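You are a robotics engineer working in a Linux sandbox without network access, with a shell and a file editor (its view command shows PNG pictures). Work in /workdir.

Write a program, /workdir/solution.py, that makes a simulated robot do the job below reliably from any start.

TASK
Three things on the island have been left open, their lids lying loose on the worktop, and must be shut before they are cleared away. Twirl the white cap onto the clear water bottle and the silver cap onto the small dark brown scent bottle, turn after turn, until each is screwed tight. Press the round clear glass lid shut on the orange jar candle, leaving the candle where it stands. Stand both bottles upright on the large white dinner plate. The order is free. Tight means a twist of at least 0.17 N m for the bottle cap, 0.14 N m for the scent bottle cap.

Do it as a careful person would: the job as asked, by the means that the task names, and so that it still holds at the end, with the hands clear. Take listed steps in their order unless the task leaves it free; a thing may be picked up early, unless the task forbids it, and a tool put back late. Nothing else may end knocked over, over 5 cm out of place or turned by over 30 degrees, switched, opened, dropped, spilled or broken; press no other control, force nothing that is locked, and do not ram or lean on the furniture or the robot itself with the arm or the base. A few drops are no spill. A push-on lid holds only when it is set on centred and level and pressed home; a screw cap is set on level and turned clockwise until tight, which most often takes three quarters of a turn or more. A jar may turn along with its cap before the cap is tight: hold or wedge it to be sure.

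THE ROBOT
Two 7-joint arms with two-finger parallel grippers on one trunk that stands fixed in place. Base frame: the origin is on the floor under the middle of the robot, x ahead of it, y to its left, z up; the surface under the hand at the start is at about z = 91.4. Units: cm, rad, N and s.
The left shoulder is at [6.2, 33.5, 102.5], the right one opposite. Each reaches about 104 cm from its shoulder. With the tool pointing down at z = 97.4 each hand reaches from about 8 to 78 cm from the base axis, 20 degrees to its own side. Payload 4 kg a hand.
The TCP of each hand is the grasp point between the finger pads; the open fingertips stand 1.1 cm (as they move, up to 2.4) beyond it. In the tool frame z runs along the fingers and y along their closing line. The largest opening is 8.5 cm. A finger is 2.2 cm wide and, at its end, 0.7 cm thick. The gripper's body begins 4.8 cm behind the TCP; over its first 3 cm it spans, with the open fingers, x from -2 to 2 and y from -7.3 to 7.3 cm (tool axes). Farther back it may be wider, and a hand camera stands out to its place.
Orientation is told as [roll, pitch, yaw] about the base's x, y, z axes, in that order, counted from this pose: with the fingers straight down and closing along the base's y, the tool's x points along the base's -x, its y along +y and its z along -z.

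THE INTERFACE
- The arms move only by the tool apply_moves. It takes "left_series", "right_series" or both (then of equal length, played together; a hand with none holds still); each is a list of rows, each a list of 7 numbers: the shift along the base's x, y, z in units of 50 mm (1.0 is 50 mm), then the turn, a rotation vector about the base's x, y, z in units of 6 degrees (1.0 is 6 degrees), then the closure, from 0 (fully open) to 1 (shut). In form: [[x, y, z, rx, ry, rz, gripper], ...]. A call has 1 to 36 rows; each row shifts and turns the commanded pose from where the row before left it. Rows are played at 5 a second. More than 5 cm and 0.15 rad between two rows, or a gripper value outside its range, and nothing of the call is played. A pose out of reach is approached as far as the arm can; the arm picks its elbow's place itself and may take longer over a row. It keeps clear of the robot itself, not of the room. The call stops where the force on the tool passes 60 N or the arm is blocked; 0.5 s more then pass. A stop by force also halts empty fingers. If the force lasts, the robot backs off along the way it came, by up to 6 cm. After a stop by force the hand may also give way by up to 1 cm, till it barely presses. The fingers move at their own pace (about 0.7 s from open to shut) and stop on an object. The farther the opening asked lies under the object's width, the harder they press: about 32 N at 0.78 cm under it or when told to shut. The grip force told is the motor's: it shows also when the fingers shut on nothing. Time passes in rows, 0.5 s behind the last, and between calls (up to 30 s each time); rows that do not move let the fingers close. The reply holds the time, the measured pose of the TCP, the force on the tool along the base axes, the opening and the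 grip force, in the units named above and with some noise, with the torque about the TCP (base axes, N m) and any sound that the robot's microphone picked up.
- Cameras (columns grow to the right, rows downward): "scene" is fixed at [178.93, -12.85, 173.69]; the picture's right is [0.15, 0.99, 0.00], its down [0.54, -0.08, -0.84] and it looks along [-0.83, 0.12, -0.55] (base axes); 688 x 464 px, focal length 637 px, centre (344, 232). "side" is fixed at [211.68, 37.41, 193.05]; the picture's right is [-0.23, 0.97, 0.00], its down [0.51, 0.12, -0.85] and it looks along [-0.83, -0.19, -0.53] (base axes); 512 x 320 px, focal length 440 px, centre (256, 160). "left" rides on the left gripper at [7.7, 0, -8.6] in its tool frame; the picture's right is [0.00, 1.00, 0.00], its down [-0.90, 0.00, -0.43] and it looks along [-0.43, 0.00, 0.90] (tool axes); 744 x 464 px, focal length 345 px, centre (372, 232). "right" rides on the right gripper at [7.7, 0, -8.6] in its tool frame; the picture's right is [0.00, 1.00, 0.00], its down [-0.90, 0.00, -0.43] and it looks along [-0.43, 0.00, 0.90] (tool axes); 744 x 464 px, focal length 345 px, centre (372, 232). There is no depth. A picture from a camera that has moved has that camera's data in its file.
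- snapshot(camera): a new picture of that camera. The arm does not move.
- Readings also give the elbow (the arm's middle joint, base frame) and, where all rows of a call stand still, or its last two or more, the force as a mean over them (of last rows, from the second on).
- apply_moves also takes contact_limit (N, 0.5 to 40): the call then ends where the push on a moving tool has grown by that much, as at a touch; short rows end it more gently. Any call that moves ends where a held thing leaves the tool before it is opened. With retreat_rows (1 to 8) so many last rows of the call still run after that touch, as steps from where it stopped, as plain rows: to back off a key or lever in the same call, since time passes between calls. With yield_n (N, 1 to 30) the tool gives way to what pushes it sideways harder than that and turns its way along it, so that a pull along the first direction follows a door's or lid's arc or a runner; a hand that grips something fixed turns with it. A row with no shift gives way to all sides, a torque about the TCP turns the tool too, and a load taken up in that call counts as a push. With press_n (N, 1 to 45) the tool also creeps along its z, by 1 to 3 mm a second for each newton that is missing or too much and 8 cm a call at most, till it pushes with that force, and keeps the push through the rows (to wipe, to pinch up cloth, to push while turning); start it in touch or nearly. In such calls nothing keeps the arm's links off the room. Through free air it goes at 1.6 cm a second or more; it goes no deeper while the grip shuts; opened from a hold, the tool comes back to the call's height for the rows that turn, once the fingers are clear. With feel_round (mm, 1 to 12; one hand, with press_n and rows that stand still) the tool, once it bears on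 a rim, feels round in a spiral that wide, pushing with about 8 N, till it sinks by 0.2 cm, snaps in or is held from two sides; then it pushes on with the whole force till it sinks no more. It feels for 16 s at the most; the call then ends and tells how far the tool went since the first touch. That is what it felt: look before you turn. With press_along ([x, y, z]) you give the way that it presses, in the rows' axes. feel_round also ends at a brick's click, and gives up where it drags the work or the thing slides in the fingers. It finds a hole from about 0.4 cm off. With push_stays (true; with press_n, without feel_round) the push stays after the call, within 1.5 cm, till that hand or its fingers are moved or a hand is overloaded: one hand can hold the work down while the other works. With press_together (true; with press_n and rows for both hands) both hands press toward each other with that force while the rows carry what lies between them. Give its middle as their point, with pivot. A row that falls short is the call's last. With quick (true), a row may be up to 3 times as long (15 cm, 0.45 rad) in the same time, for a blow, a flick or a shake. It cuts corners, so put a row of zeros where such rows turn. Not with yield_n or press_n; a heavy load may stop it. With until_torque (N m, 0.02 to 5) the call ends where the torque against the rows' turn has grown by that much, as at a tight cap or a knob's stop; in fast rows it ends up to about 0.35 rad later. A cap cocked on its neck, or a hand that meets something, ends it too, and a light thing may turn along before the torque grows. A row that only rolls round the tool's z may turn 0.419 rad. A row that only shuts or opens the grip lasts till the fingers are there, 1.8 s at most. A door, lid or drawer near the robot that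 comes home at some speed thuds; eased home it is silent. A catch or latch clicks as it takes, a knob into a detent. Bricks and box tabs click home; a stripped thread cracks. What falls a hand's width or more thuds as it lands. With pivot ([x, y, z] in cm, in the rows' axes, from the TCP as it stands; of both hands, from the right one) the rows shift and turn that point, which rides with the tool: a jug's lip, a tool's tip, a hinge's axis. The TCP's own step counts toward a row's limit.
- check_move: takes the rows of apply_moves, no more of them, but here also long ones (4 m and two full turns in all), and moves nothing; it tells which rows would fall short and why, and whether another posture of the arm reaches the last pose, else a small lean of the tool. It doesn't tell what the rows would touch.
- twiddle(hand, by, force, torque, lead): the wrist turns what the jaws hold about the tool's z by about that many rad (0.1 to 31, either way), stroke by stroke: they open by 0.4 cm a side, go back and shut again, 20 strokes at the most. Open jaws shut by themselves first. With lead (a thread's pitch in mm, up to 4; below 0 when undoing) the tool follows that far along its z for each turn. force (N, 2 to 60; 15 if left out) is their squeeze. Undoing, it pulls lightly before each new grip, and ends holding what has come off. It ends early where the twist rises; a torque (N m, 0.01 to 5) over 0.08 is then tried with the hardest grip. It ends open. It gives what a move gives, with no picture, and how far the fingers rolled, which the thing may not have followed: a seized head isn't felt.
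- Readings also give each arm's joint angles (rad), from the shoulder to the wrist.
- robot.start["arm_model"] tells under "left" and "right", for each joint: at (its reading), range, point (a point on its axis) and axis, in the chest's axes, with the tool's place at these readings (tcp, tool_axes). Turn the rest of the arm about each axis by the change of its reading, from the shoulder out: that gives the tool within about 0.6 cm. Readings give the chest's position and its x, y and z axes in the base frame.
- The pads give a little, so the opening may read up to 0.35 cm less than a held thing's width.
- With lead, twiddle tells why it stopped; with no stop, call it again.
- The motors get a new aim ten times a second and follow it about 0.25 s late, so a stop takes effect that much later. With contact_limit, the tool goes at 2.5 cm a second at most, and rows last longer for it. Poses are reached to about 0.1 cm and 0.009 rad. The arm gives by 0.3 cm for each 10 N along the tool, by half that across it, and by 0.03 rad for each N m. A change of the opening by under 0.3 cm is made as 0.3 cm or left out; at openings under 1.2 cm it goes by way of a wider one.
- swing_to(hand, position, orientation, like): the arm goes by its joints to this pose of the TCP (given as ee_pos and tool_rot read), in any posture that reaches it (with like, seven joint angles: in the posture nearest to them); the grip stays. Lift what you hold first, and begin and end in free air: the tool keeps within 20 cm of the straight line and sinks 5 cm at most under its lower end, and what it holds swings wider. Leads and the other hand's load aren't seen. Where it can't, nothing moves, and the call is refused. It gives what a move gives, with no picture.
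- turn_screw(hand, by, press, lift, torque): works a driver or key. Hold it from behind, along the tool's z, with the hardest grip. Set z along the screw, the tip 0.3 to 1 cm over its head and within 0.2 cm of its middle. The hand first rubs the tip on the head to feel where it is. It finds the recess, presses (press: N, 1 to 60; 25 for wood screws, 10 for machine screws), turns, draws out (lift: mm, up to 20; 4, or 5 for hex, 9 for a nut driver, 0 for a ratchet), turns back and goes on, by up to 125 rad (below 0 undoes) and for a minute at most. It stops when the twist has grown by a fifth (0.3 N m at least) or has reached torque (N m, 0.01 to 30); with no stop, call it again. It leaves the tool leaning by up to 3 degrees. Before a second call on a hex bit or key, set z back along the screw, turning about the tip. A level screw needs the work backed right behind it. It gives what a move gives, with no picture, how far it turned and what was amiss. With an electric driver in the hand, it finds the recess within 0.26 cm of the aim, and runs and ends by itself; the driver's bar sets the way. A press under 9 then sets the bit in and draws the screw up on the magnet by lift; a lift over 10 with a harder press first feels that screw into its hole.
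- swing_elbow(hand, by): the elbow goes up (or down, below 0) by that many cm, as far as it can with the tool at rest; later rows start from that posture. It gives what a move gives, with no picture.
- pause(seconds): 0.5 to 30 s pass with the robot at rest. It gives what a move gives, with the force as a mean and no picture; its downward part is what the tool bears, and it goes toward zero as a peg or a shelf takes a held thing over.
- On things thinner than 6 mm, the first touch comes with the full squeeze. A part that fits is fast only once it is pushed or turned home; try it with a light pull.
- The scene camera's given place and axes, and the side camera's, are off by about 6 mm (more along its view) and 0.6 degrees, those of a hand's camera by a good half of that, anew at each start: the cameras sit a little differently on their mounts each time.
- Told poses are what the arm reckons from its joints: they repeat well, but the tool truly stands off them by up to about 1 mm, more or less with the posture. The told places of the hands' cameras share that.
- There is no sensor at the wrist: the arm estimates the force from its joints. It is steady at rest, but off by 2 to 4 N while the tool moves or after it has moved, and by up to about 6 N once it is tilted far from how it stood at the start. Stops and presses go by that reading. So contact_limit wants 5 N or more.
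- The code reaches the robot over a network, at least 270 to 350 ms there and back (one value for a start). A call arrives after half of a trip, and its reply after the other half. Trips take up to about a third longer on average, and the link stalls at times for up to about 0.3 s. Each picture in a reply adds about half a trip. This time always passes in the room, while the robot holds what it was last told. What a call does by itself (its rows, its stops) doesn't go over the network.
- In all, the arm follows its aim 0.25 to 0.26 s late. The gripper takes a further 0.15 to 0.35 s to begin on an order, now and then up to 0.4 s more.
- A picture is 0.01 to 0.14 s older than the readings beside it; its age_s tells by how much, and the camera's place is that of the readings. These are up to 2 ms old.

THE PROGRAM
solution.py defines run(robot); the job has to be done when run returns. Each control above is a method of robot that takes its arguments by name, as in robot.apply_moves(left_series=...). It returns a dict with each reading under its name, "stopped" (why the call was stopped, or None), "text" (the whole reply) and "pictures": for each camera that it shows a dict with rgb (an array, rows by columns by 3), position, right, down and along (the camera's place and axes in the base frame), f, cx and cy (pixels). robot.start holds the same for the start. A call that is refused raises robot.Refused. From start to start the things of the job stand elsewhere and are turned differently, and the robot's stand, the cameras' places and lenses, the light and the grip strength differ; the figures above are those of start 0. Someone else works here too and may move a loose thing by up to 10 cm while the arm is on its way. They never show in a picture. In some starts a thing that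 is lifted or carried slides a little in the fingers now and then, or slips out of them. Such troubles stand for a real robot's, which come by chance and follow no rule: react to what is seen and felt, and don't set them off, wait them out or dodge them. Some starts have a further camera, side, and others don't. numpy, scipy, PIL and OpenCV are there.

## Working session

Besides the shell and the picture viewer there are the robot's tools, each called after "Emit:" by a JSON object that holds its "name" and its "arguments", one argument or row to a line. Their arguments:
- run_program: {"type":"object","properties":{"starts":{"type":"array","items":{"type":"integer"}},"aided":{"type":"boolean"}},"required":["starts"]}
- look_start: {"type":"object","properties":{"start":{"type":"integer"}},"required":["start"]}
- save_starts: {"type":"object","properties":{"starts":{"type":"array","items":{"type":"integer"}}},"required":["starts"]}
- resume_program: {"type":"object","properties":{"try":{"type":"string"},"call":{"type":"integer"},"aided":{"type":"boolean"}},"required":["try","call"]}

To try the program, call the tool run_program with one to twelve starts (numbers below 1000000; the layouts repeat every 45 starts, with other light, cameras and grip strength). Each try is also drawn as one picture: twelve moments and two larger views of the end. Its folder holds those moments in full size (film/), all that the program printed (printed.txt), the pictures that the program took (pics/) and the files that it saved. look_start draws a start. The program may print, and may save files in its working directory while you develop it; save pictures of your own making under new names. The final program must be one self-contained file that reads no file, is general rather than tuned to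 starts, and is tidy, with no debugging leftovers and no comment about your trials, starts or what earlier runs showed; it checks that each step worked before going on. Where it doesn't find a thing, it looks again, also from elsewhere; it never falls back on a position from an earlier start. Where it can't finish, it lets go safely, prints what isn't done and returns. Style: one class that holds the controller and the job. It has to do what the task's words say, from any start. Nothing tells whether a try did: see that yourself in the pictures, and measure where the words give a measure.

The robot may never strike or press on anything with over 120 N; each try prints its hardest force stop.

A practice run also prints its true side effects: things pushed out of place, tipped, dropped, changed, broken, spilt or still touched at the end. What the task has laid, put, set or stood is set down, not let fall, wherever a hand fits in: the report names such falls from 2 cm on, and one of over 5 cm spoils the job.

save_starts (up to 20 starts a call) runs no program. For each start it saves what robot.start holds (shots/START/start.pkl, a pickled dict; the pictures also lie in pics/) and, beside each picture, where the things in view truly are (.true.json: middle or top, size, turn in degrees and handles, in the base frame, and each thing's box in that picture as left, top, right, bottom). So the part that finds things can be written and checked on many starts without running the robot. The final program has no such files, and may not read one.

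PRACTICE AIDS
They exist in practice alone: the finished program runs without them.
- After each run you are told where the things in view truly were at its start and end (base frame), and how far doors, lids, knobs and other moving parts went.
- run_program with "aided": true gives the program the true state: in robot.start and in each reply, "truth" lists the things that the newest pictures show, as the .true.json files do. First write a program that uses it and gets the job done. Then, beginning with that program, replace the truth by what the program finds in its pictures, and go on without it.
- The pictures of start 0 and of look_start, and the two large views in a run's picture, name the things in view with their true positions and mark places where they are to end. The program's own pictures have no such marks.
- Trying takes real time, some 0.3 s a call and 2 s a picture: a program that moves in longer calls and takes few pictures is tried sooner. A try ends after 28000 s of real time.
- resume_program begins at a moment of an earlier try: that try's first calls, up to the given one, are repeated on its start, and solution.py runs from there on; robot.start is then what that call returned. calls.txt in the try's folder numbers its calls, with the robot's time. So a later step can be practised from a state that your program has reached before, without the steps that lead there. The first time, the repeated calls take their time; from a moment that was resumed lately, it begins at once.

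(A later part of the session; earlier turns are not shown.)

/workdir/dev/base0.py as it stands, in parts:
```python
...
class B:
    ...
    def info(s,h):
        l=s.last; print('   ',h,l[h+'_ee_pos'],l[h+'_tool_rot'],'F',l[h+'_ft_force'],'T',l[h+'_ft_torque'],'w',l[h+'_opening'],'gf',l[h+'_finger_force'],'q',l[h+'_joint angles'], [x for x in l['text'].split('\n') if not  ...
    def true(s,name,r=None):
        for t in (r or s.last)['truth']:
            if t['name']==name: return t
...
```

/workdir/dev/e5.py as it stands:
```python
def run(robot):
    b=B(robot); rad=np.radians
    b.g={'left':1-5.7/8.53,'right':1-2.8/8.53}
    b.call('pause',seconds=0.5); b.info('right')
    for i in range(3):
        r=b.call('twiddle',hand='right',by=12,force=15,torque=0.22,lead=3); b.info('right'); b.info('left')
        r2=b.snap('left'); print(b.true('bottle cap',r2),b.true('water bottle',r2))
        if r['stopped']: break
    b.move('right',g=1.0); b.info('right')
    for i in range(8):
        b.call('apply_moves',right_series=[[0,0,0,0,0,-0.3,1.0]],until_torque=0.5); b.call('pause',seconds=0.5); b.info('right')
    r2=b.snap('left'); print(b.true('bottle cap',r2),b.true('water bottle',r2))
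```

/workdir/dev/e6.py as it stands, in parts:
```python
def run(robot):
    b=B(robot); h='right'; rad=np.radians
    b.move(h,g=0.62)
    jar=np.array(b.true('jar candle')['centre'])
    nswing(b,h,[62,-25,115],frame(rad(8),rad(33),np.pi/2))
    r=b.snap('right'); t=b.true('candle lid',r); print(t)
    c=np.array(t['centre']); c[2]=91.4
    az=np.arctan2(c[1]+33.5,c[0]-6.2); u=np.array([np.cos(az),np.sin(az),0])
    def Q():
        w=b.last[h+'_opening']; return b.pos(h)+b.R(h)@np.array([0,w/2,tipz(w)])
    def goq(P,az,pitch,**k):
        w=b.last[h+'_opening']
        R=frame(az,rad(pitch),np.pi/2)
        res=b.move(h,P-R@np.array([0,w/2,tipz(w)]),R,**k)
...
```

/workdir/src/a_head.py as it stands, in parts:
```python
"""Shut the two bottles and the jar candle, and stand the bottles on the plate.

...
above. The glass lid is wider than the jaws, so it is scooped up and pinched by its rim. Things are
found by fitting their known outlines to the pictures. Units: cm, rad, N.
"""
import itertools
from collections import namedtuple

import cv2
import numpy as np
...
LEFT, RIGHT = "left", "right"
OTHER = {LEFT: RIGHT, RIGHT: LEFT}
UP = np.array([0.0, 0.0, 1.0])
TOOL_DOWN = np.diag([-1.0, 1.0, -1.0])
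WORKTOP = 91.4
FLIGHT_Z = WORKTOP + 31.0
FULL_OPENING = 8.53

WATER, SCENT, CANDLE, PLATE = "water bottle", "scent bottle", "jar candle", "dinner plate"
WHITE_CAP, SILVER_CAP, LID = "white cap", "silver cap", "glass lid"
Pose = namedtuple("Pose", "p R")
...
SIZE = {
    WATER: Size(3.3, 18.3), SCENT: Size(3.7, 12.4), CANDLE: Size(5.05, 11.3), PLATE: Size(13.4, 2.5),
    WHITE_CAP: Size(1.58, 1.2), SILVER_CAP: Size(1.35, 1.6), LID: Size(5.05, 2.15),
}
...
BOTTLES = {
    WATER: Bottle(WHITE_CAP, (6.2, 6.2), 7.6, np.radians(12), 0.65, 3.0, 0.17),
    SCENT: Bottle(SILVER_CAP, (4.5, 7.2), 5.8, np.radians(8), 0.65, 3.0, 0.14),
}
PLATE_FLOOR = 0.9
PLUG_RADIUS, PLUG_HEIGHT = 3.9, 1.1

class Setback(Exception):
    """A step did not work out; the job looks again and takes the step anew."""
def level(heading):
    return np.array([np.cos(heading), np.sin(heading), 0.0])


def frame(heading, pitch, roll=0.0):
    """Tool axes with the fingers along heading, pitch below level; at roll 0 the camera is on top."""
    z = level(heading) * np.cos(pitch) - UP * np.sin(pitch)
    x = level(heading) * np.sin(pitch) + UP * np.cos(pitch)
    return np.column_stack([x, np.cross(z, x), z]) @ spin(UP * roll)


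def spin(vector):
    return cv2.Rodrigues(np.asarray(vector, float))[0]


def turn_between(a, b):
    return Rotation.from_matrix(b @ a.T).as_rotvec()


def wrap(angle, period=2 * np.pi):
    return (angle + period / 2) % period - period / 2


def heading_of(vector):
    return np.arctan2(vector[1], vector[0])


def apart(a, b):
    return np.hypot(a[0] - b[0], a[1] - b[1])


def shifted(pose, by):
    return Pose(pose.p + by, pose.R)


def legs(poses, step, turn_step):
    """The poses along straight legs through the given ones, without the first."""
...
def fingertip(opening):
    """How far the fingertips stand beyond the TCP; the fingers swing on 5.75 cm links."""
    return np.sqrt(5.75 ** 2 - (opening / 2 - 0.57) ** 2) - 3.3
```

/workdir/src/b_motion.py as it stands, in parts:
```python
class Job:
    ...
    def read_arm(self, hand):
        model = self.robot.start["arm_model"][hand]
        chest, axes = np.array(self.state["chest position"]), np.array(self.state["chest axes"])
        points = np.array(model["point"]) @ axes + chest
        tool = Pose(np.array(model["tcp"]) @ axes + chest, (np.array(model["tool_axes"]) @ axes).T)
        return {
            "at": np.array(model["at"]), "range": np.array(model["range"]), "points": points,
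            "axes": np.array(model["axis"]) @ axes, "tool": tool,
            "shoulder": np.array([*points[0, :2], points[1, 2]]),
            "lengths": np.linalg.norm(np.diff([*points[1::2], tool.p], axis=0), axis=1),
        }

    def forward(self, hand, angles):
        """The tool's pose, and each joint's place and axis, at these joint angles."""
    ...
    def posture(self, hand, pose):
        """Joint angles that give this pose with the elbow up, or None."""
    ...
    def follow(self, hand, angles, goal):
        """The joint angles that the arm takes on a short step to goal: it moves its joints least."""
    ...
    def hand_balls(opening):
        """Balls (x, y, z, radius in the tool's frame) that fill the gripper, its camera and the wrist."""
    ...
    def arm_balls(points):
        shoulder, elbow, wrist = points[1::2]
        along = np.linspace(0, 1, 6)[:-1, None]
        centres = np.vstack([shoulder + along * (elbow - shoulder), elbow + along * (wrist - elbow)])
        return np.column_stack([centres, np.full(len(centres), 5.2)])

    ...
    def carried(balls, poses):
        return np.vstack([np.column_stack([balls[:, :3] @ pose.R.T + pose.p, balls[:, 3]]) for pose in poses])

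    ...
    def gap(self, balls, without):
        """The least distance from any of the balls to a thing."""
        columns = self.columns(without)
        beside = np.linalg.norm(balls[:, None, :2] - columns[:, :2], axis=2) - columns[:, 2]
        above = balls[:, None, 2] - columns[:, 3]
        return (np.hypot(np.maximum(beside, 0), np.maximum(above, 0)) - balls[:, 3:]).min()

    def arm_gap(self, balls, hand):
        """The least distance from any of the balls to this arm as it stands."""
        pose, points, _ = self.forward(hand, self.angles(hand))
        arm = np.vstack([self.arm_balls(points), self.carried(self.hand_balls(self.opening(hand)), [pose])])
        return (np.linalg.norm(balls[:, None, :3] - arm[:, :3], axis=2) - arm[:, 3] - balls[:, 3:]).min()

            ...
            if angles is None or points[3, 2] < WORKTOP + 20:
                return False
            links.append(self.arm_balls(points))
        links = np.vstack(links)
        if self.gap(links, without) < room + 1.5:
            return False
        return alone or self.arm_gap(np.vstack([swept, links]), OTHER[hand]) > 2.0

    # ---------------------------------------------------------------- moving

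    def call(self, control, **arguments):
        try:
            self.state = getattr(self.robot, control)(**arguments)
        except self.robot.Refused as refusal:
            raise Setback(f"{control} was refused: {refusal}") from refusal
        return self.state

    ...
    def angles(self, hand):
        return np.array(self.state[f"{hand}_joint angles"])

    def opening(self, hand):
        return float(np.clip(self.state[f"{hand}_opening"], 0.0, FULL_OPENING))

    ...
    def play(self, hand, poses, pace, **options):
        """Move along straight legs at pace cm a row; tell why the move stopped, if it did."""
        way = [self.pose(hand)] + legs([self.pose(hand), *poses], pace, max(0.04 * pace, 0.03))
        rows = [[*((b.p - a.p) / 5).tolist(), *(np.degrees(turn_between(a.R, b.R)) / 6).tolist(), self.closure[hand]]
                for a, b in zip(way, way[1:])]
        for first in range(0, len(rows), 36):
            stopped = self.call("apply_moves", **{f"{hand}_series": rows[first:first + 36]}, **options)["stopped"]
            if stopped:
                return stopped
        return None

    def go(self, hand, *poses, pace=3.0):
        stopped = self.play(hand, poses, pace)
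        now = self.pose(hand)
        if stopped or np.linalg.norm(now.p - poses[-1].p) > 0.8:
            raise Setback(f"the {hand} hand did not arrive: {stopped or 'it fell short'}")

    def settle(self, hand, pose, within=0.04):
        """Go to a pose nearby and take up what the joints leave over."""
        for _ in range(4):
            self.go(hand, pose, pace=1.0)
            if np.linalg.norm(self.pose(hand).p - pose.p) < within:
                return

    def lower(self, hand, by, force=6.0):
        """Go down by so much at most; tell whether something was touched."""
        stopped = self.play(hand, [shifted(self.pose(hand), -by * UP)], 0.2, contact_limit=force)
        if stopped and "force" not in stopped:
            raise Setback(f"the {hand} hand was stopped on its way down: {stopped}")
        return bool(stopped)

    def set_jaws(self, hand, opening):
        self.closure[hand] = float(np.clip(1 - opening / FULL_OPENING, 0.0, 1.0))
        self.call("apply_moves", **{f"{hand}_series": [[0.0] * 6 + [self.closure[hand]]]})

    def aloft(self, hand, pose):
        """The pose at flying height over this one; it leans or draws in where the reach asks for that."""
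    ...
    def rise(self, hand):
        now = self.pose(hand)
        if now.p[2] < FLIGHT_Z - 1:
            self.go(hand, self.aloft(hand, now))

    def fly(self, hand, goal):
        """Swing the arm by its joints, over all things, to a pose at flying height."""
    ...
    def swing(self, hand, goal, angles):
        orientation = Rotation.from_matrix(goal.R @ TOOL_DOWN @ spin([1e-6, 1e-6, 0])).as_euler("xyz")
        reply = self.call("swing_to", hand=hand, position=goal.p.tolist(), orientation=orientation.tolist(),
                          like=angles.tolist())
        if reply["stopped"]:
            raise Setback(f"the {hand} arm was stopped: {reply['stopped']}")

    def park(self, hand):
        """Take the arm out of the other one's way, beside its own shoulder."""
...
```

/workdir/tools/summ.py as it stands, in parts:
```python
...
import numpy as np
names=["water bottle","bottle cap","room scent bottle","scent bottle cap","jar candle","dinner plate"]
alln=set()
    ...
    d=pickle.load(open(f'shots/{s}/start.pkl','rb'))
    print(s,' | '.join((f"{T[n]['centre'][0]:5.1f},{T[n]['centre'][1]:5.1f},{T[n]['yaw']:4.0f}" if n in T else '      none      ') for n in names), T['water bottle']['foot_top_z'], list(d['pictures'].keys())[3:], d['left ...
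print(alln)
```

```bash
cd /workdir/src; python3 - <<'E'
s=open('b_motion.py').read()
a=s.index("    def arm_gap(self"); b=s.index("    # ---------------------------------------------------------------- moving")
s=s[:a]+'''    def body(self, hand, angles, opening):
        """Balls round the whole arm at these joint angles."""
        pose, points, _ = self.forward(hand, angles)
        return np.vstack([self.arm_balls(points), self.carried(self.hand_balls(opening), [pose])])

    def is_clear(self, hand, poses, opening, without=(), room=1.0, angles=None, load=None, beside=None):
        """Whether the hand can go along straight legs through the poses with room to spare.

        The arm begins at angles, or with its elbow up. load: balls round what the hand holds.
        beside: balls round the other arm, where that is not parked.
        """
        angles = self.posture(hand, poses[0]) if angles is None else angles
        if angles is None:
            return False
        way = legs(poses, 2.0, 0.12)
        balls = self.hand_balls(opening)
        swept = self.carried(balls if load is None else np.vstack([balls, load]), way)
        if self.gap(swept, without) < room:
            return False
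        links = []
        for pose in [poses[0]] + way:
            angles, points = self.follow(hand, angles, pose)
            if angles is None or points[3, 2] < WORKTOP + 20:
                return False
            links.append(self.arm_balls(points))
        links = np.vstack(links)
        if self.gap(links, without) < room + 1.5:
            return False
        if beside is None:
            return True
        balls = np.vstack([swept, links])
        return (np.linalg.norm(balls[:, None, :3] - beside[:, :3], axis=2) - beside[:, 3] - balls[:, 3:]).min() > 2.5

'''+s[b:]
open('b_motion.py','w').write(s)
s=open('a_head.py').read()
s=s.replace("from collections import namedtuple\n","from collections import namedtuple\nfrom contextlib import contextmanager\n")
s=s.replace("PLATE_FLOOR = 0.9\n","PLATE_FLOOR, SLOT_RADIUS = 0.9, 4.0\nSCOOP_OPENING = 3.2\n")
open('a_head.py','w').write(s)
E
cat > d_plan.py <<'E'
    # ---------------------------------------------------------------- planning

    @contextmanager
    def supposing(self, name, foot):
        before, self.place[name] = self.place[name], foot
        try:
            yield
        finally:
            self.place[name] = before

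    def free_spots(self, name, room):
        """Free places on the stretch of worktop that the things span, the nearest to this thing first."""
        low, high = self.area.min_bound, self.area.max_bound
        grid = np.mgrid[low[0]:high[0]:3.0, low[1]:high[1]:3.0].reshape(2, -1).T
        grid = grid[self.area.find_simplex(grid) >= 0]
        columns = self.columns((name,))
        gaps = np.linalg.norm(grid[:, None] - columns[:, :2], axis=2) - columns[:, 2]
        grid = grid[gaps.min(axis=1) > SIZE[name].radius + room]
        grid = grid[np.argsort(np.linalg.norm(grid - self.place[name][:2], axis=1))]
        return [np.array([x, y, WORKTOP]) for x, y in grid]

    @staticmethod
    def load_balls(name, foot, pose):
        """Balls, in the tool's frame, round a thing that stands at foot when the hand is at pose."""
        radius, height = SIZE[name]
        balls = [(*(foot + (radius - 0.5) * level(a) + 0.5 * UP), 0.5) for a in np.arange(12) * np.pi / 6]
        balls += [(*(foot + z * UP), radius) for z in np.arange(radius, height - 1, 3.0)]
        balls = np.array(balls)
        balls[:, :3] = (balls[:, :3] - pose.p) @ pose.R
        return balls

    def plan_carry(self, hand, name, start, goal, opening, load, angles=None, beside=None):
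        """Legs from start to above goal that keep the load as low and the way as short as they can."""
        line = (goal.p - start.p) * [1, 1, 0]
        across = level(heading_of(line) + np.pi / 2)
        turn = turn_between(start.R, goal.R)
        floor = self.carried(load, [start])[:, 2].min() - 0.5
        options = []
        for height, swerve, share in itertools.product((2.0, 4.2, 14.0, 21.5), (0, -8, 8, -16, 16, -24, 24),
                                                       (0.5, 0.0, 1.0)):
            lifted = shifted(start, max(WORKTOP + height - floor, 0) * UP)
            over = Pose(np.array([*goal.p[:2], max(lifted.p[2], goal.p[2])]), goal.R)
            via = Pose((lifted.p + over.p) / 2 + swerve * across, spin(turn * share) @ start.R)
            if swerve and self.area.find_simplex(via.p[:2]) < 0:
                continue
            length = np.hypot(np.linalg.norm(line), 2 * swerve) + 5 * abs(share - 0.5)
            options.append(((length + 5) * (1 + 0.15 * height), [lifted, via, over, goal]))
        angles = self.posture(hand, start) if angles is None else angles
        for _, way in sorted(options, key=lambda option: option[0]):
            if self.is_clear(hand, [start, *way], opening, (name,), 0.7, angles, load, beside):
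                return way
        return None

    def side_grip(self, name, foot, heading):
        bottle = BOTTLES[name]
        return Pose(foot + bottle.grip_height * UP, frame(heading, bottle.grip_pitch))

    def plan_approach(self, hand, name, grip, opening, room):
        """Legs from flying height to a side grip; they also serve, turned round, to leave it."""
        for back in (8.0, 4.0):
            ready = shifted(grip, -back * level(heading_of(grip.R[:, 2])) + 1.5 * UP)
            way = [self.aloft(hand, ready), ready, grip]
            on_plate = (PLATE,) if apart(grip.p, self.place[PLATE]) < 8 else ()
            if self.is_clear(hand, way, opening, (name, *on_plate), room):
                return way
        return None

    def plan_grips(self, hand, name):
        """Ways to take a bottle from the side, the best first, each with the bottle's width in the jaws."""
        foot, widths = self.place[name], BOTTLES[name].widths
        bearing = self.bearing(hand, foot)
        if name == SCENT:
            options = [(self.yaw + quarter * np.pi / 2, widths[quarter % 2]) for quarter in range(4)]
        else:
            options = [(bearing + turn, widths[0]) for turn in np.radians(range(-120, 121, 12))]
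        options.sort(key=lambda option: abs(wrap(option[0] - bearing)) + 0.25 * option[1])
        for room, (heading, width) in itertools.product((2.0, 0.8), options):
            way = self.plan_approach(hand, name, self.side_grip(name, foot, heading), FULL_OPENING, room)
            if way:
                yield way, width

    def plan_set_down(self, hand, name, start, width, foot, heading, angles=None):
        """Legs that carry a bottle to just above foot, where the hand can also let go and leave."""
        goal = self.side_grip(name, foot, heading)
        if self.posture(hand, goal) is None:
            return None
        if not self.plan_approach(hand, name, goal, min(width + 2.0, FULL_OPENING), 0.6):
            return None
        hover = shifted(goal, (3.3 if foot[2] > WORKTOP else 2.0) * UP)
        return self.plan_carry(hand, name, start, hover, width, self.load_balls(name, self.place[name], start), angles)

    def cap_grip(self, cap, foot, R):
        """The pose in which the fingertips, shut on the cap, are just above its lower edge."""
        lean = np.hypot(R[0, 2], R[1, 2])
        return Pose(foot + (0.2 + 1.1 * lean) * UP - fingertip(2 * SIZE[cap].radius) * R[:, 2], R)

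    def plan_pinch(self, hand, cap, pitches=(90,), beside=None):
        """Legs from flying height down to a cap that lies on the worktop."""
        foot = self.place[cap]
        turns = sorted(np.radians(range(-160, 181, 20)), key=abs)
        for pitch, room, turn in itertools.product(np.radians(pitches), (2.0, 0.8), turns):
            for roll in (0.0,) if pitch > 1.5 else (0.0, np.pi):
                grip = self.cap_grip(cap, foot, frame(self.bearing(hand, foot) + turn, pitch, roll))
                ready = shifted(grip, -3.5 * grip.R[:, 2])
                if self.posture(hand, ready) is None:
                    continue
                way = [self.aloft(hand, ready), ready, grip]
                if self.is_clear(hand, way, 2 * SIZE[cap].radius + 1.8, (cap,), room, beside=beside):
                    return way
        return None

    def twirl_pose(self, hand, name, neck):
        """The pose in which the held cap just meets the neck."""
        return self.cap_grip(BOTTLES[name].cap, neck, frame(self.bearing(hand, neck), np.pi / 2))

    def can_twirl(self, hand, name, holder_links):
        """Whether this hand reaches over the bottle's neck and can turn all the way round there."""
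        on = self.twirl_pose(hand, name, self.place[name] + SIZE[name].height * UP)
        ring = [(*(radius * level(a) + z * UP), 2.0) for a in np.arange(12) * np.pi / 6
                for radius, z in ((7.7, -8.6), (3.5, -3.0))]
        return self.is_clear(hand, [shifted(on, 6 * UP), shifted(on, -UP)], 4.0, (name,), 1.5,
                             load=np.array(ring), beside=holder_links)

    def plan_station(self, holder, name, grip, width):
        """Where the holder keeps a bottle for the other hand to fetch its cap and twirl it on.

        Gives the legs that carry the bottle there, none if it can stay where it is; None if there is no such place.
        """
        capper, cap = OTHER[holder], BOTTLES[name].cap

        def suits(foot, heading):
            angles = self.posture(holder, self.side_grip(name, foot, heading))
            over = shifted(self.twirl_pose(capper, name, foot + SIZE[name].height * UP), 7 * UP)
            if angles is None or self.posture(capper, over) is None:
                return False
            arm = self.body(holder, angles, width)
            with self.supposing(name, foot):
                return self.can_twirl(capper, name, arm[:10]) and self.plan_pinch(capper, cap, beside=arm)

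        if suits(self.place[name], heading_of(grip.R[:, 2])):
            return []
        for foot in self.free_spots(name, 5.0):
            for turn in np.radians((0, -25, 25)):
                heading = self.bearing(holder, foot) + turn
                if suits(foot, heading):
                    way = self.plan_set_down(holder, name, grip, width, foot, heading)
                    if way:
                        return way
        return None

    def plan_plating(self, hand, name, grip, width, angles=None):
        """Legs that carry a bottle onto the plate: the first one to its far side, the second across from it."""
        centre = self.place[PLATE] + PLATE_FLOOR * UP
        there = [self.place[other] for other in self.plated if other != name]
        bearing = self.bearing(hand, centre)
        for turn, aside in itertools.product(sorted(np.radians(range(-90, 91, 15)), key=abs), (0, -0.5, 0.5)):
            side = heading_of(centre - there[0]) + aside / 3 if there else self.bearing(LEFT, centre) + aside
            way = self.plan_set_down(hand, name, grip, width, centre + SLOT_RADIUS * level(side), bearing + turn,
                                     angles)
            if way:
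                return way
        return None

    def plan_handover(self, hand, name, grip, width, angles=None):
        """Legs that carry a bottle to where the other hand can take it on to the plate; none if it can stay."""
        other, yaw = OTHER[hand], self.yaw

        def suits(foot, heading):
            self.yaw = yaw + heading - heading_of(grip.R[:, 2])
            with self.supposing(name, foot):
                found = any(self.plan_plating(other, name, way[-1], across)
                            for way, across in itertools.islice(self.plan_grips(other, name), 1))
            self.yaw = yaw
            return found

        if suits(self.place[name], heading_of(grip.R[:, 2])):
            return []
        for foot, turn in itertools.product(self.free_spots(name, 6.0)[:120:2], np.radians((0, -30, 30))):
            heading = self.bearing(hand, foot) + turn
            way = self.plan_set_down(hand, name, grip, width, foot, heading, angles)
            if way and suits(foot, heading):
                return way
        return None

    @staticmethod
    def finger_pose(tip, heading, pitch, roll, opening):
        """The pose, with one finger above the other, that has the inner edge of the lower one's end at tip."""
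        R = frame(heading, pitch, roll)
        return Pose(tip - R @ [0, np.sign(roll) * opening / 2, fingertip(opening)], R)

    def scoop_legs(self, foot, heading, roll):
        """Down before the lid, in under its rim, up with the rim until it lies flat on the finger."""
        stages = ((8.0, 4.0, 33), (6.5, 0.75, 33), (3.7, 0.75, 33), (2.7, 2.2, 18))
        return [self.finger_pose(foot - before * level(heading) + height * UP, heading, np.radians(pitch), roll,
                                 SCOOP_OPENING) for before, height, pitch in stages]

    def lid_pose(self, centre, heading, roll):
        """The pose that holds the lid level, with the middle of its rim's underside at centre."""
        return self.finger_pose(centre - (PLUG_RADIUS + 0.2) * level(heading), heading, 0.0, roll, 1.0)

    def plan_lid(self, hand):
        """The scoop's heading and roll, and legs that carry the lid from there to above the jar."""
        foot, mouth = self.place[LID], self.place[CANDLE] + SIZE[CANDLE].height * UP
        turns = sorted(np.radians(range(-105, 106, 15)), key=abs)
        for room, turn, roll in itertools.product((2.0, 0.7), turns, (np.pi / 2, -np.pi / 2)):
            heading = self.bearing(hand, foot) + turn
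            scoop = self.scoop_legs(foot, heading, roll)
            rim = foot + 1.5 * level(heading) + 7.0 * UP
            lifted = self.lid_pose(rim, heading, roll)
            load = self.load_balls(LID, rim - PLUG_HEIGHT * UP, lifted)
            pushed = np.array([[*(foot + 2.5 * level(heading) + UP), SIZE[LID].radius]])
            if self.gap(pushed, (LID,)) < 0.5:
                continue
            if not self.is_clear(hand, [self.aloft(hand, scoop[0]), *scoop, lifted], SCOOP_OPENING, (LID,), room):
                continue
            for final in self.bearing(hand, mouth) + np.array(turns):
                on = self.lid_pose(mouth + 0.7 * UP, final, roll)
                over, out = shifted(on, 2.3 * UP), shifted(on, -3.0 * level(final))
                if self.is_clear(hand, [over, on, out, shifted(out, 6 * UP)], 1.7, (LID, CANDLE), room):
                    way = self.plan_carry(hand, LID, lifted, over, 1.0, load)
                    if way:
                        return heading, roll, [lifted, *way]
        return None

    def plan_press(self, hand):
        """Legs that bring the shut fingers' lower edge to just above the middle of the lid on the jar."""
        top = self.place[CANDLE] + (SIZE[CANDLE].height + SIZE[LID].height - PLUG_HEIGHT) * UP
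        turns = sorted(np.radians(range(-90, 91, 15)), key=abs)
        for pitch, turn in itertools.product(np.radians((80, 65, 50, 40, 30, 22, 15)), turns):
            R = frame(self.bearing(hand, top) + turn, pitch)
            touch = Pose(top - R @ [-1.1, 0, fingertip(0.0)], R)
            ready = shifted(touch, 6 * UP)
            way = [self.aloft(hand, ready), ready, touch]
            if self.posture(hand, ready) is not None and self.is_clear(hand, way, 0.0, (LID, CANDLE), 1.5):
                return way
        return None

E
cat > e_job.py <<'E'
    # ---------------------------------------------------------------- taking and setting down

    def check_hold(self, hand, width):
        if abs(self.opening(hand) - width) > 0.45 or self.state[f"{hand}_finger_force"] < 6:
            raise Setback(f"the {hand} hand does not hold the {self.held[hand]} as it should")

    def take_bottle(self, hand, name, way, width):
        """Come in from the side, looking on the way, and shut the jaws on a bottle."""
        self.set_jaws(hand, FULL_OPENING)
        self.fly(hand, way[0])
        self.confirm(hand, name)
        self.go(hand, way[1])
        self.confirm(hand, name)
        heading = heading_of(way[2].R[:, 2])
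        if name == SCENT:
            heading += wrap(self.yaw - heading, np.pi / 2)
        grip = self.side_grip(name, self.place[name], heading)
        self.go(hand, shifted(grip, way[1].p - way[2].p), grip, pace=1.5)
        self.settle(hand, grip, 0.1)
        self.held[hand] = name
        self.set_jaws(hand, width - 0.8)
        self.check_hold(hand, width)

    def carry_bottle(self, hand, name, way, width):
        """Carry the held bottle along these legs and stand it on what is under their end."""
        turn = heading_of(way[-1].R[:, 2]) - heading_of(self.pose(hand).R[:, 2])
        self.go(hand, *way, pace=1.6)
        self.check_hold(hand, width)
        self.place[name] = self.pose(hand).p - BOTTLES[name].grip_height * UP
        if name == SCENT:
            self.yaw += turn
        self.note(hand, name)
        if not self.lower(hand, 4.5):
            raise Setback(f"the {name} found nothing to stand on")
        on_plate = apart(self.place[name], self.place[PLATE]) < 8
        self.place[name][2] = WORKTOP + PLATE_FLOOR * on_plate

    def leave_bottle(self, hand, name):
        grip = self.pose(hand)
        opening = min(self.opening(hand) + 2.0, FULL_OPENING)
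        self.set_jaws(hand, opening)
        self.held[hand] = None
        way = self.plan_approach(hand, name, grip, opening, 0.2)
        self.go(hand, way[1] if way else shifted(grip, 12 * UP), pace=1.5)
        self.rise(hand)

    def take_cap(self, hand, cap, way):
        width = 2 * SIZE[cap].radius
        self.set_jaws(hand, width + 1.8)
        self.fly(hand, way[0])
        self.confirm(hand, cap)
        self.go(hand, way[1])
        self.confirm(hand, cap)
        grip = self.cap_grip(cap, self.place[cap], way[2].R)
        self.go(hand, shifted(grip, way[1].p - way[2].p), shifted(grip, 0.3 * UP), pace=1.0)
        self.settle(hand, grip)
        self.held[hand] = cap
        self.set_jaws(hand, width - 0.45)
        self.check_hold(hand, width)
        self.note(hand, cap)

    def put_cap_down(self, hand, cap):
        self.lower(hand, 3.0)
        self.set_jaws(hand, self.opening(hand) + 1.5)
        self.held[hand] = None
        now = self.pose(hand)
        self.place[cap] = np.array([*(now.p + fingertip(2 * SIZE[cap].radius) * now.R[:, 2])[:2], WORKTOP])
        self.go(hand, shifted(now, -3.5 * now.R[:, 2]), pace=1.0)
        self.rise(hand)

    def free_cap(self, cap):
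        """Take a cap that no upright hand can get at with a leaning one, and lay it where one can."""
        for hand in sorted(OTHER, key=lambda hand: apart(self.arms[hand]["shoulder"], self.place[cap])):
            pinch = self.plan_pinch(hand, cap, (90, 72, 55))
            for foot in self.free_spots(cap, 11.0)[:40] if pinch else ():
                with self.supposing(cap, foot):
                    upright = self.plan_pinch(hand, cap)
                grip = pinch[-1]
                way = upright and self.plan_carry(hand, cap, grip, shifted(grip, foot - self.place[cap] + 2 * UP),
                                                  3.0, self.load_balls(cap, self.place[cap], grip))
                if way:
                    self.park(OTHER[hand])
                    self.take_cap(hand, cap, pinch)
                    self.go(hand, *way, pace=2.0)
                    self.put_cap_down(hand, cap)
                    return
        raise Setback(f"no hand can get at the {cap}")

    # ---------------------------------------------------------------- the bottles

    def plan_capping(self, name):
        """The holding hand, its way to the bottle, the bottle's width and the legs to where it is capped."""
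        cap = BOTTLES[name].cap
        for capper in sorted(OTHER, key=lambda hand: apart(self.arms[hand]["shoulder"], self.place[cap])):
            with self.supposing(name, self.place[PLATE]):
                if not self.plan_pinch(capper, cap):
                    continue
            for way, width in itertools.islice(self.plan_grips(OTHER[capper], name), 2):
                carry = self.plan_station(OTHER[capper], name, way[-1], width)
                if carry is not None:
                    return OTHER[capper], way, width, carry
        return None

    def set_cap_on(self, hand, name, holder):
        """Fetch the cap and bring it down over the neck of the held bottle."""
        bottle = BOTTLES[name]
        width = 2 * SIZE[bottle.cap].radius
        arm = self.body(holder, self.angles(holder), self.opening(holder))
        pinch = self.plan_pinch(hand, bottle.cap, beside=arm)
        if not pinch:
            raise Setback(f"the {hand} hand cannot get at the {bottle.cap}")
        self.take_cap(hand, bottle.cap, pinch)
        grip = self.pose(hand)
        on = self.twirl_pose(hand, name, self.place[name] + SIZE[name].height * UP)
        watch = shifted(on, 4.0 * UP - 3.0 * on.R[:, 0])
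        way = self.plan_carry(hand, bottle.cap, grip, watch, width,
                              self.load_balls(bottle.cap, self.place[bottle.cap], grip), self.angles(hand), arm[:10])
        if not way:
            raise Setback(f"the {bottle.cap} has no clear way to its bottle")
        self.go(hand, *way, pace=2.5)
        self.check_hold(hand, width)
        neck, offset = self.find_neck(hand, name)
        on = Pose(neck - on.R @ offset, on.R)
        self.go(hand, shifted(on, 1.5 * UP), pace=1.0)
        self.settle(hand, shifted(on, 0.4 * UP))
        self.note(hand, bottle.cap, name)
        self.lower(hand, 0.4 + bottle.seat + 0.6)
        print("sunk", on.p - self.pose(hand).p)
        if on.p[2] - self.pose(hand).p[2] < bottle.seat / 2:
            self.call("apply_moves", **{f"{hand}_series": [[0.0] * 6 + [self.closure[hand]]] * 3}, press_n=8,
                      feel_round=3)
            print("sunk", on.p - self.pose(hand).p)
        self.note(hand, bottle.cap, name)
        if not bottle.seat / 2 < on.p[2] - self.pose(hand).p[2] < bottle.seat + 0.5:
            raise Setback(f"the {bottle.cap} does not go over the neck")

    def twirl(self, hand, name):
        bottle = BOTTLES[name]
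        reply = self.call("twiddle", hand=hand, by=14.0, force=15, torque=bottle.tight + 0.15, lead=bottle.lead)
        self.closure[hand] = 1 - self.opening(hand) / FULL_OPENING
        self.held[hand] = None
        self.note(hand, bottle.cap, name)
        if "torque asked" not in (reply["stopped"] or ""):
            raise Setback(f"the {bottle.cap} did not come tight")
        self.shut.add(name)
        del self.place[bottle.cap]
        self.go(hand, shifted(self.pose(hand), 4 * UP), pace=1.0)

    def cap_bottle(self, name, holder, way, width, carry):
        capper = OTHER[holder]
        self.park(capper)
        self.take_bottle(holder, name, way, width)
        if carry:
            self.carry_bottle(holder, name, carry, width)
            self.set_jaws(holder, min(width + 0.8, FULL_OPENING))
            self.settle(holder, self.side_grip(name, self.place[name], heading_of(carry[-1].R[:, 2])), 0.1)
            self.set_jaws(holder, width - 0.8)
            self.check_hold(holder, width)
        self.note(holder, name)
        self.set_cap_on(capper, name, holder)
        self.twirl(capper, name)
        self.park(capper)
        self.bring_to_plate(holder, name, width)

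    def bring_to_plate(self, hand, name, width):
        """Stand the held bottle on the plate, or else where the other hand can take it there."""
        grip, angles = self.pose(hand), self.angles(hand)
        way = self.plan_plating(hand, name, grip, width, angles)
        reaches = way is not None
        if not reaches:
            way = self.plan_handover(hand, name, grip, width, angles)
            if way is None:
                raise Setback(f"the {name} has no way to the plate")
        if way:
            self.carry_bottle(hand, name, way, width)
        self.leave_bottle(hand, name)
        self.note(hand, name)
        if reaches:
            self.plated.add(name)

    def plate_bottle(self, name):
        """Take a shut bottle that stands on the worktop to the plate, or toward it."""
        for plan in (self.plan_plating, self.plan_handover):
            for hand in OTHER:
                for way, width in itertools.islice(self.plan_grips(hand, name), 2):
                    if plan(hand, name, way[-1], width):
                        self.park(OTHER[hand])
                        self.take_bottle(hand, name, way, width)
                        self.bring_to_plate(hand, name, width)
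                        return
        raise Setback(f"no hand can bring the {name} to the plate")

    # ---------------------------------------------------------------- the candle

    def set_lid_on(self):
        for hand in sorted(OTHER, key=lambda hand: apart(self.arms[hand]["shoulder"], self.place[LID])):
            plan = self.plan_lid(hand)
            if plan:
                break
        else:
            raise Setback("no hand can bring the lid to the candle")
        heading, roll, way = plan
        self.park(OTHER[hand])
        self.inspect(hand, CANDLE)
        self.inspect(hand, LID)
        self.set_jaws(hand, SCOOP_OPENING)
        scoop = self.scoop_legs(self.place[LID], heading, roll)
        self.fly(hand, self.aloft(hand, scoop[0]))
        self.go(hand, scoop[0])
        self.confirm(hand, LID)
        _, before, under, tipped = self.scoop_legs(self.place[LID], heading, roll)
        self.go(hand, shifted(before, 0.4 * UP), pace=1.0)
        self.settle(hand, before, 0.06)
        self.go(hand, under, tipped, pace=0.4)
        self.held[hand] = LID
        self.set_jaws(hand, 0.0)
        self.check_hold(hand, 1.05)
        self.note(hand, LID)
        self.go(hand, way[0], pace=0.7)
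        self.note(hand, LID)
        self.go(hand, *way[1:], pace=2.0)
        self.check_hold(hand, 1.05)
        mouth = self.confirm(hand, CANDLE) + SIZE[CANDLE].height * UP
        R = way[-1].R
        over = Pose(mouth + 1.8 * UP - R @ self.lid_in_hand(hand), R)
        self.settle(hand, over)
        self.note(hand, LID, CANDLE)
        self.lower(hand, 1.8)
        self.note(hand, LID, CANDLE)
        on = self.pose(hand)
        self.closure[hand] = 1 - 1.7 / FULL_OPENING
        self.go(hand, shifted(on, 0.3 * UP))
        self.set_jaws(hand, 1.7)
        self.held[hand] = None
        out = shifted(on, 0.3 * UP - 3.0 * R[:, 2])
        self.go(hand, out, pace=0.3)
        self.note(hand, LID, CANDLE)
        self.go(hand, shifted(out, 6 * UP))
        self.place[LID] = mouth - PLUG_HEIGHT * UP

    def press_lid(self):
        for hand in sorted(OTHER, key=lambda hand: apart(self.arms[hand]["shoulder"], self.place[CANDLE])):
            way = self.plan_press(hand)
            if way:
                break
        else:
            raise Setback("no hand reaches the lid on the candle")
        self.park(OTHER[hand])
        self.fly(hand, way[0])
        self.go(hand, way[1])
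        self.note(hand, LID, CANDLE)
        self.set_jaws(hand, 0.0)
        self.go(hand, shifted(way[2], 1.5 * UP), pace=1.5)
        self.lower(hand, 2.2)
        print("touch", self.pose(hand).p - way[2].p)
        for force in (10, 15, 20, 25, 30, 35):
            reply = self.call("apply_moves", **{f"{hand}_series": [[0.0] * 6 + [1.0]] * 6}, press_n=force,
                              press_along=[0, 0, -1])
            if "snap" in reply["text"]:
                self.shut.add(CANDLE)
                break
        self.go(hand, way[1], pace=1.5)
        self.note(hand, LID, CANDLE)
        if CANDLE not in self.shut:
            raise Setback("the lid did not snap home")

    # ---------------------------------------------------------------- the job

    def next_step(self):
        """Do one step of what is left."""
        waiting = [name for name in BOTTLES if name in self.shut and name not in self.plated]
        if waiting:
            return self.plate_bottle(waiting[0])
        opened = [name for name in BOTTLES if name not in self.shut]
        for name in opened:
            plan = self.plan_capping(name)
            if plan:
                return self.cap_bottle(name, *plan)
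        if opened:
            return self.free_cap(BOTTLES[opened[0]].cap)
        if apart(self.place[LID], self.place[CANDLE]) > 3:
            return self.set_lid_on()
        return self.press_lid()

    def run(self):
        self.survey()
        for _ in range(12):
            if len(self.shut) == 3 and len(self.plated) == 2:
                break
            self.next_step()
        for hand in OTHER:
            self.rise(hand)


E
cat > aid.py <<'E'
import pickle, time
TRUE = {"water bottle": WATER, "room scent bottle": SCENT, "jar candle": CANDLE, "dinner plate": PLATE,
        "bottle cap": WHITE_CAP, "scent bottle cap": SILVER_CAP, "candle lid": LID}


class Logged(Job):
    count = 0

    def call(self, control, **arguments):
        t = time.time()
        try:
            r = super().call(control, **arguments)
        except Setback as e:
            print("   REFUSED", control, e); raise
        hand = arguments.get("hand") or next(k for k in arguments if "series" in k).split("_")[0]
        extra = [x for x in r["text"].split("\n") if not x.startswith(("left_", "right_", "chest", "clock", "left joints", "right joints"))]
        opts = {k: v for k, v in arguments.items() if "series" not in k and k not in ("hand", "position", "orientation", "like")}
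        self.count += 1
        print("  #%d t=%.0f %s %s %s p=%s w=%.2f gf=%.0f F=%s Tz=%.2f q=%s %s (%.0fs)" % (
            self.count, r["clock"], control, hand[0], opts or "", r[hand + "_ee_pos"], r[hand + "_opening"], r[hand + "_finger_force"],
            r[hand + "_ft_force"], r[hand + "_ft_torque"][2], np.round(r[hand + "_joint angles"], 1).tolist(),
            "; ".join(extra).replace("; the commanded pose now lies on the row's line, as far along as the tool got", "").replace("the force on the tool changed by as much as was asked", "touch"), time.time() - t))
        return r

    def shot(self, camera, tag):
        r = self.robot.snapshot(camera=camera)
        self.count += 1
        pic = r["pictures"][camera]
        truth = {TRUE[t["name"]]: t for t in r.get("truth", []) if t["name"] in TRUE}
        state = {k: v for k, v in self.state.items() if k not in ("pictures", "truth", "arm_model", "text")}
        small = dict(pic, rgb=cv2.imencode(".png", pic["rgb"])[1])
        pickle.dump({"pic": small, "truth": truth, "state": state, "camera": camera, "tag": tag, "held": dict(self.held)},
                    open("s_%03d_%s_%s.pkl" % (self.count, camera, tag.replace(" ", "-")), "wb"))
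        return pic, truth


def true_foot(t):
    return np.array([*t["centre"][:2], t["foot_top_z"][0]])


class Aided(Logged):
    def take_truth(self, truth):
        for name, t in truth.items():
            if name in self.held.values() or any(BOTTLES[b].cap == name for b in self.shut if b in BOTTLES):
                continue
            foot = true_foot(t)
            if name in self.place and apart(foot, self.place[name]) > 0.5:
                print("MOVED", name, self.place[name].round(1), foot, "tilt", t["tilt"], "t", self.state["clock"])
            self.place[name] = foot
            if name == SCENT:
                self.yaw = np.radians(t["yaw"])

    def survey(self):
        self.take_truth({TRUE[t["name"]]: t for t in self.robot.start["truth"] if t["name"] in TRUE})
        for hand in OTHER:
            side = np.sign(self.arms[hand]["shoulder"][1])
            for i, (x, y, z, heading, pitch) in enumerate([(42, 20, 134, -12, 60), (66, 14, 130, -15, 42)]):
                pose = Pose(np.array([x, side * y, z], float), frame(side * np.radians(heading), np.radians(pitch)))
                self.go(hand, pose) if i else self.fly(hand, pose)
                self.take_truth(self.shot(hand, "survey")[1])
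            self.park(hand)
        for camera in ("scene", "side"):
            if camera in self.robot.start["pictures"]:
                self.take_truth(self.shot(camera, "survey")[1])
        self.area = Delaunay([p[:2] for p in self.place.values()])
        print({k: v.round(1).tolist() for k, v in self.place.items()})

    def confirm(self, hand, name):
        before = self.place[name]
        self.take_truth(self.shot(hand, "confirm " + name)[1])
        if apart(before, self.place[name]) > 1.5:
            raise Setback(f"the {name} has moved")
        return self.place[name]

    def inspect(self, hand, name):
        target = self.place[name] + SIZE[name].height * UP
        bearing = self.bearing(hand, target)
        for pitch in np.radians((55, 40, 25, 10)):
            R = frame(bearing, pitch)
            pose = Pose(target - R @ [-3.0, 0, 14.0], R)
            if pose.p[2] < WORKTOP + 17:
                pose = shifted(pose, (WORKTOP + 17 - pose.p[2]) * UP)
            way = [self.aloft(hand, pose), pose]
            if self.posture(hand, pose) is not None and self.is_clear(hand, way, FULL_OPENING, room=2.0):
                self.set_jaws(hand, FULL_OPENING)
                self.fly(hand, way[0])
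                self.go(hand, pose)
                return self.confirm(hand, name)

    def note(self, hand, *names):
        truth = self.shot(hand, "note " + names[0])[1]
        pose = self.pose(hand)
        for name in names:
            if name in truth:
                t = truth[name]
                print("   true", name, t["centre"], "yaw", t["yaw"], "tilt", t["tilt"], t["foot_top_z"], "in tool", ((np.array(t["centre"]) - pose.p) @ pose.R).round(2))
        self.truth = truth

    def find_neck(self, hand, name):
        cap = BOTTLES[name].cap
        self.note(hand, name, cap)
        pose = self.pose(hand)
        return true_foot(self.truth[name]) * [1, 1, 0] + (WORKTOP + SIZE[name].height) * UP, (true_foot(self.truth[cap]) - pose.p) @ pose.R

    def lid_in_hand(self, hand):
        self.note(hand, LID)
        pose = self.pose(hand)
        return (np.array(self.truth[LID]["centre"]) - pose.p) @ pose.R

    def next_step(self):
        try:
            super().next_step()
        except Setback as e:
            print("SETBACK", e)
            for c in ("scene", LEFT, RIGHT):
                print({k: (t["centre"], t["tilt"]) for k, t in self.shot(c, "setback")[1].items()})
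            if "has moved" not in str(e) or any(self.held.values()):
                raise
            for hand in OTHER:
                self.rise(hand)


def run(robot):
    try:
        Aided(robot).run()
    except Setback as e:
        print("GAVE UP", e)
E
cat > ../tools/mock.py <<'E'
import sys,pickle,json,glob,time,io,contextlib
src=''.join(open('src/'+f).read() for f in sys.argv[1].split(','))
exec(src)
TRUE = {"water bottle": WATER, "room scent bottle": SCENT, "jar candle": CANDLE, "dinner plate": PLATE,
        "bottle cap": WHITE_CAP, "scent bottle cap": SILVER_CAP, "candle lid": LID}
class Rb:
    class Refused(Exception): pass
    def __init__(s,st): s.start=st
def layout(s):
    T={}
    for f in glob.glob(f'shots/{s}/pics/*.true.json'):
        for t in json.load(open(f))['things']: T[TRUE[t['name']]]=t
    P={k:np.array([*t['centre'][:2],WORKTOP]) for k,t in T.items()}
    if WHITE_CAP not in P: P[WHITE_CAP]=P[SILVER_CAP]-[0,40,0]
    lids=json.load(open('tools/lids.json')) if glob.glob('tools/lids.json') else {}
    P[LID]=np.array([*lids.get(str(s%45),(70,-30)),WORKTOP],float)
    return P,np.radians(T[SCENT]['yaw'])
class Mock(Job):
    def setq(s,h,q):
        p=s.forward(h,q)[0]
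        s.state[h+'_joint angles']=q; s.state[h+'_ee_pos']=p.p
        s.state[h+'_tool_rot']=Rotation.from_matrix(p.R@TOOL_DOWN@spin([1e-6,1e-6,0])).as_euler('xyz')
    def call(s,control,**k):
        s.state=dict(s.state,stopped=None,text='snap')
        if control=='swing_to':
            h=k['hand']; goal=Pose(np.array(k['position']),Rotation.from_euler('xyz',k['orientation']).as_matrix()@TOOL_DOWN)
            q=s.follow(h,np.array(k['like']),goal)[0]
            if q is None: q=np.array(k['like'])
            low=min(s.forward(h,x)[0].p[2] for x in np.linspace(s.angles(h),q,20))
            if low<FLIGHT_Z-5: s.log.append('dip%.0f'%low)
            s.setq(h,q)
        elif control=='twiddle': s.state['stopped']='torque asked'
        else:
            h=LEFT if 'left_series' in k else RIGHT
            p=s.pose(h); q=s.angles(h); rows=k[h+'_series']
            if 'contact_limit' in k: rows=rows[:max(1,len(rows)-3 if len(rows)<14 else 10)]; s.state['stopped']='force'
            for r in rows:
                p=Pose(p.p+np.array(r[:3])*5,spin(np.radians(np.array(r[3:6])*6))@p.R)
                q2=s.follow(h,q,p)[0]
                if q2 is None: s.log.append('LIMIT %s %s'%(h,q.round(1))); q2=s.posture(h,p); q2=q if q2 is None else q2
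                q=q2
            s.setq(h,q); s.state[h+'_opening']=(1-r[6])*FULL_OPENING+0.6*(s.held[h] is not None); s.state[h+'_finger_force']=20
        return s.state
    def check_hold(s,*a): pass
    def survey(s): s.area=Delaunay([p[:2] for p in s.place.values()])
    def confirm(s,h,n): return s.place[n]
    def inspect(s,h,n): pass
    def note(s,*a): pass
    def find_neck(s,h,n): return s.place[n]+SIZE[n].height*UP,np.array([0,0,2.57])
    def lid_in_hand(s,h): return np.array([0,0,6.55])
    def take_bottle(s,h,n,way,w):
        s.log.append('%s:%s(%.0f,w%.0f)'%(h[0],n[0],np.degrees(wrap(heading_of(way[-1].R[:,2])-s.bearing(h,s.place[n]))),w)); super().take_bottle(h,n,way,w)
    def carry_bottle(s,h,n,way,w):
        s.log.append('>(%.0f,%.0f)h%.0f'%(*way[-1].p[:2],way[0].p[2]-s.pose(h).p[2])); super().carry_bottle(h,n,way,w)
    def free_cap(s,c): s.log.append('FREE'); super().free_cap(c)
    def set_lid_on(s): s.log.append('lid'); super().set_lid_on()
rng=np.random.default_rng(int(sys.argv[5]) if len(sys.argv)>5 else 0)
for s in range(int(sys.argv[2]),int(sys.argv[3])):
    st=pickle.load(open(f'shots/{s}/start.pkl','rb'))
    j=Mock(Rb(st)); j.place,j.yaw=layout(s); j.log=[]
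    if len(sys.argv)>4 and float(sys.argv[4])>0:
        for _ in range(100):
            n=rng.choice(list(j.place)); p=j.place[n]+float(sys.argv[4])*level(rng.uniform(0,6.3))
            if n in (CANDLE,PLATE) and apart(p,(0,0))>apart(j.place[n],(0,0)): continue
            if p[0]>22 and all(apart(p,q)>SIZE[n].radius+SIZE[m].radius+1 for m,q in j.place.items() if m!=n): j.place[n]=p; j.log.append('[%s %s]'%(n,p[:2].round())); break
    t=time.time()
    try:
        with contextlib.redirect_stdout(io.StringIO()): j.run()
    except Setback as e: j.log.append('FAIL '+str(e))
    if len(j.shut)<3 or len(j.plated)<2: j.log.append('NOTDONE')
    print(s,'%.1fs'%(time.time()-t),' '.join(j.log)[:300],flush=True)
E
cd ..; timeout 550 python3 tools/mock.py a_head.py,b_motion.py,d_plan.py,e_job.py 0 45
```

```text
0 0.1s FREE FAIL no hand can get at the white cap NOTDONE
1 1.6s l:w(0,w6) dip117 >(71,17)h14 FREE dip117 FREE FREE FREE FREE FREE FREE FREE FREE FREE FREE NOTDONE
```

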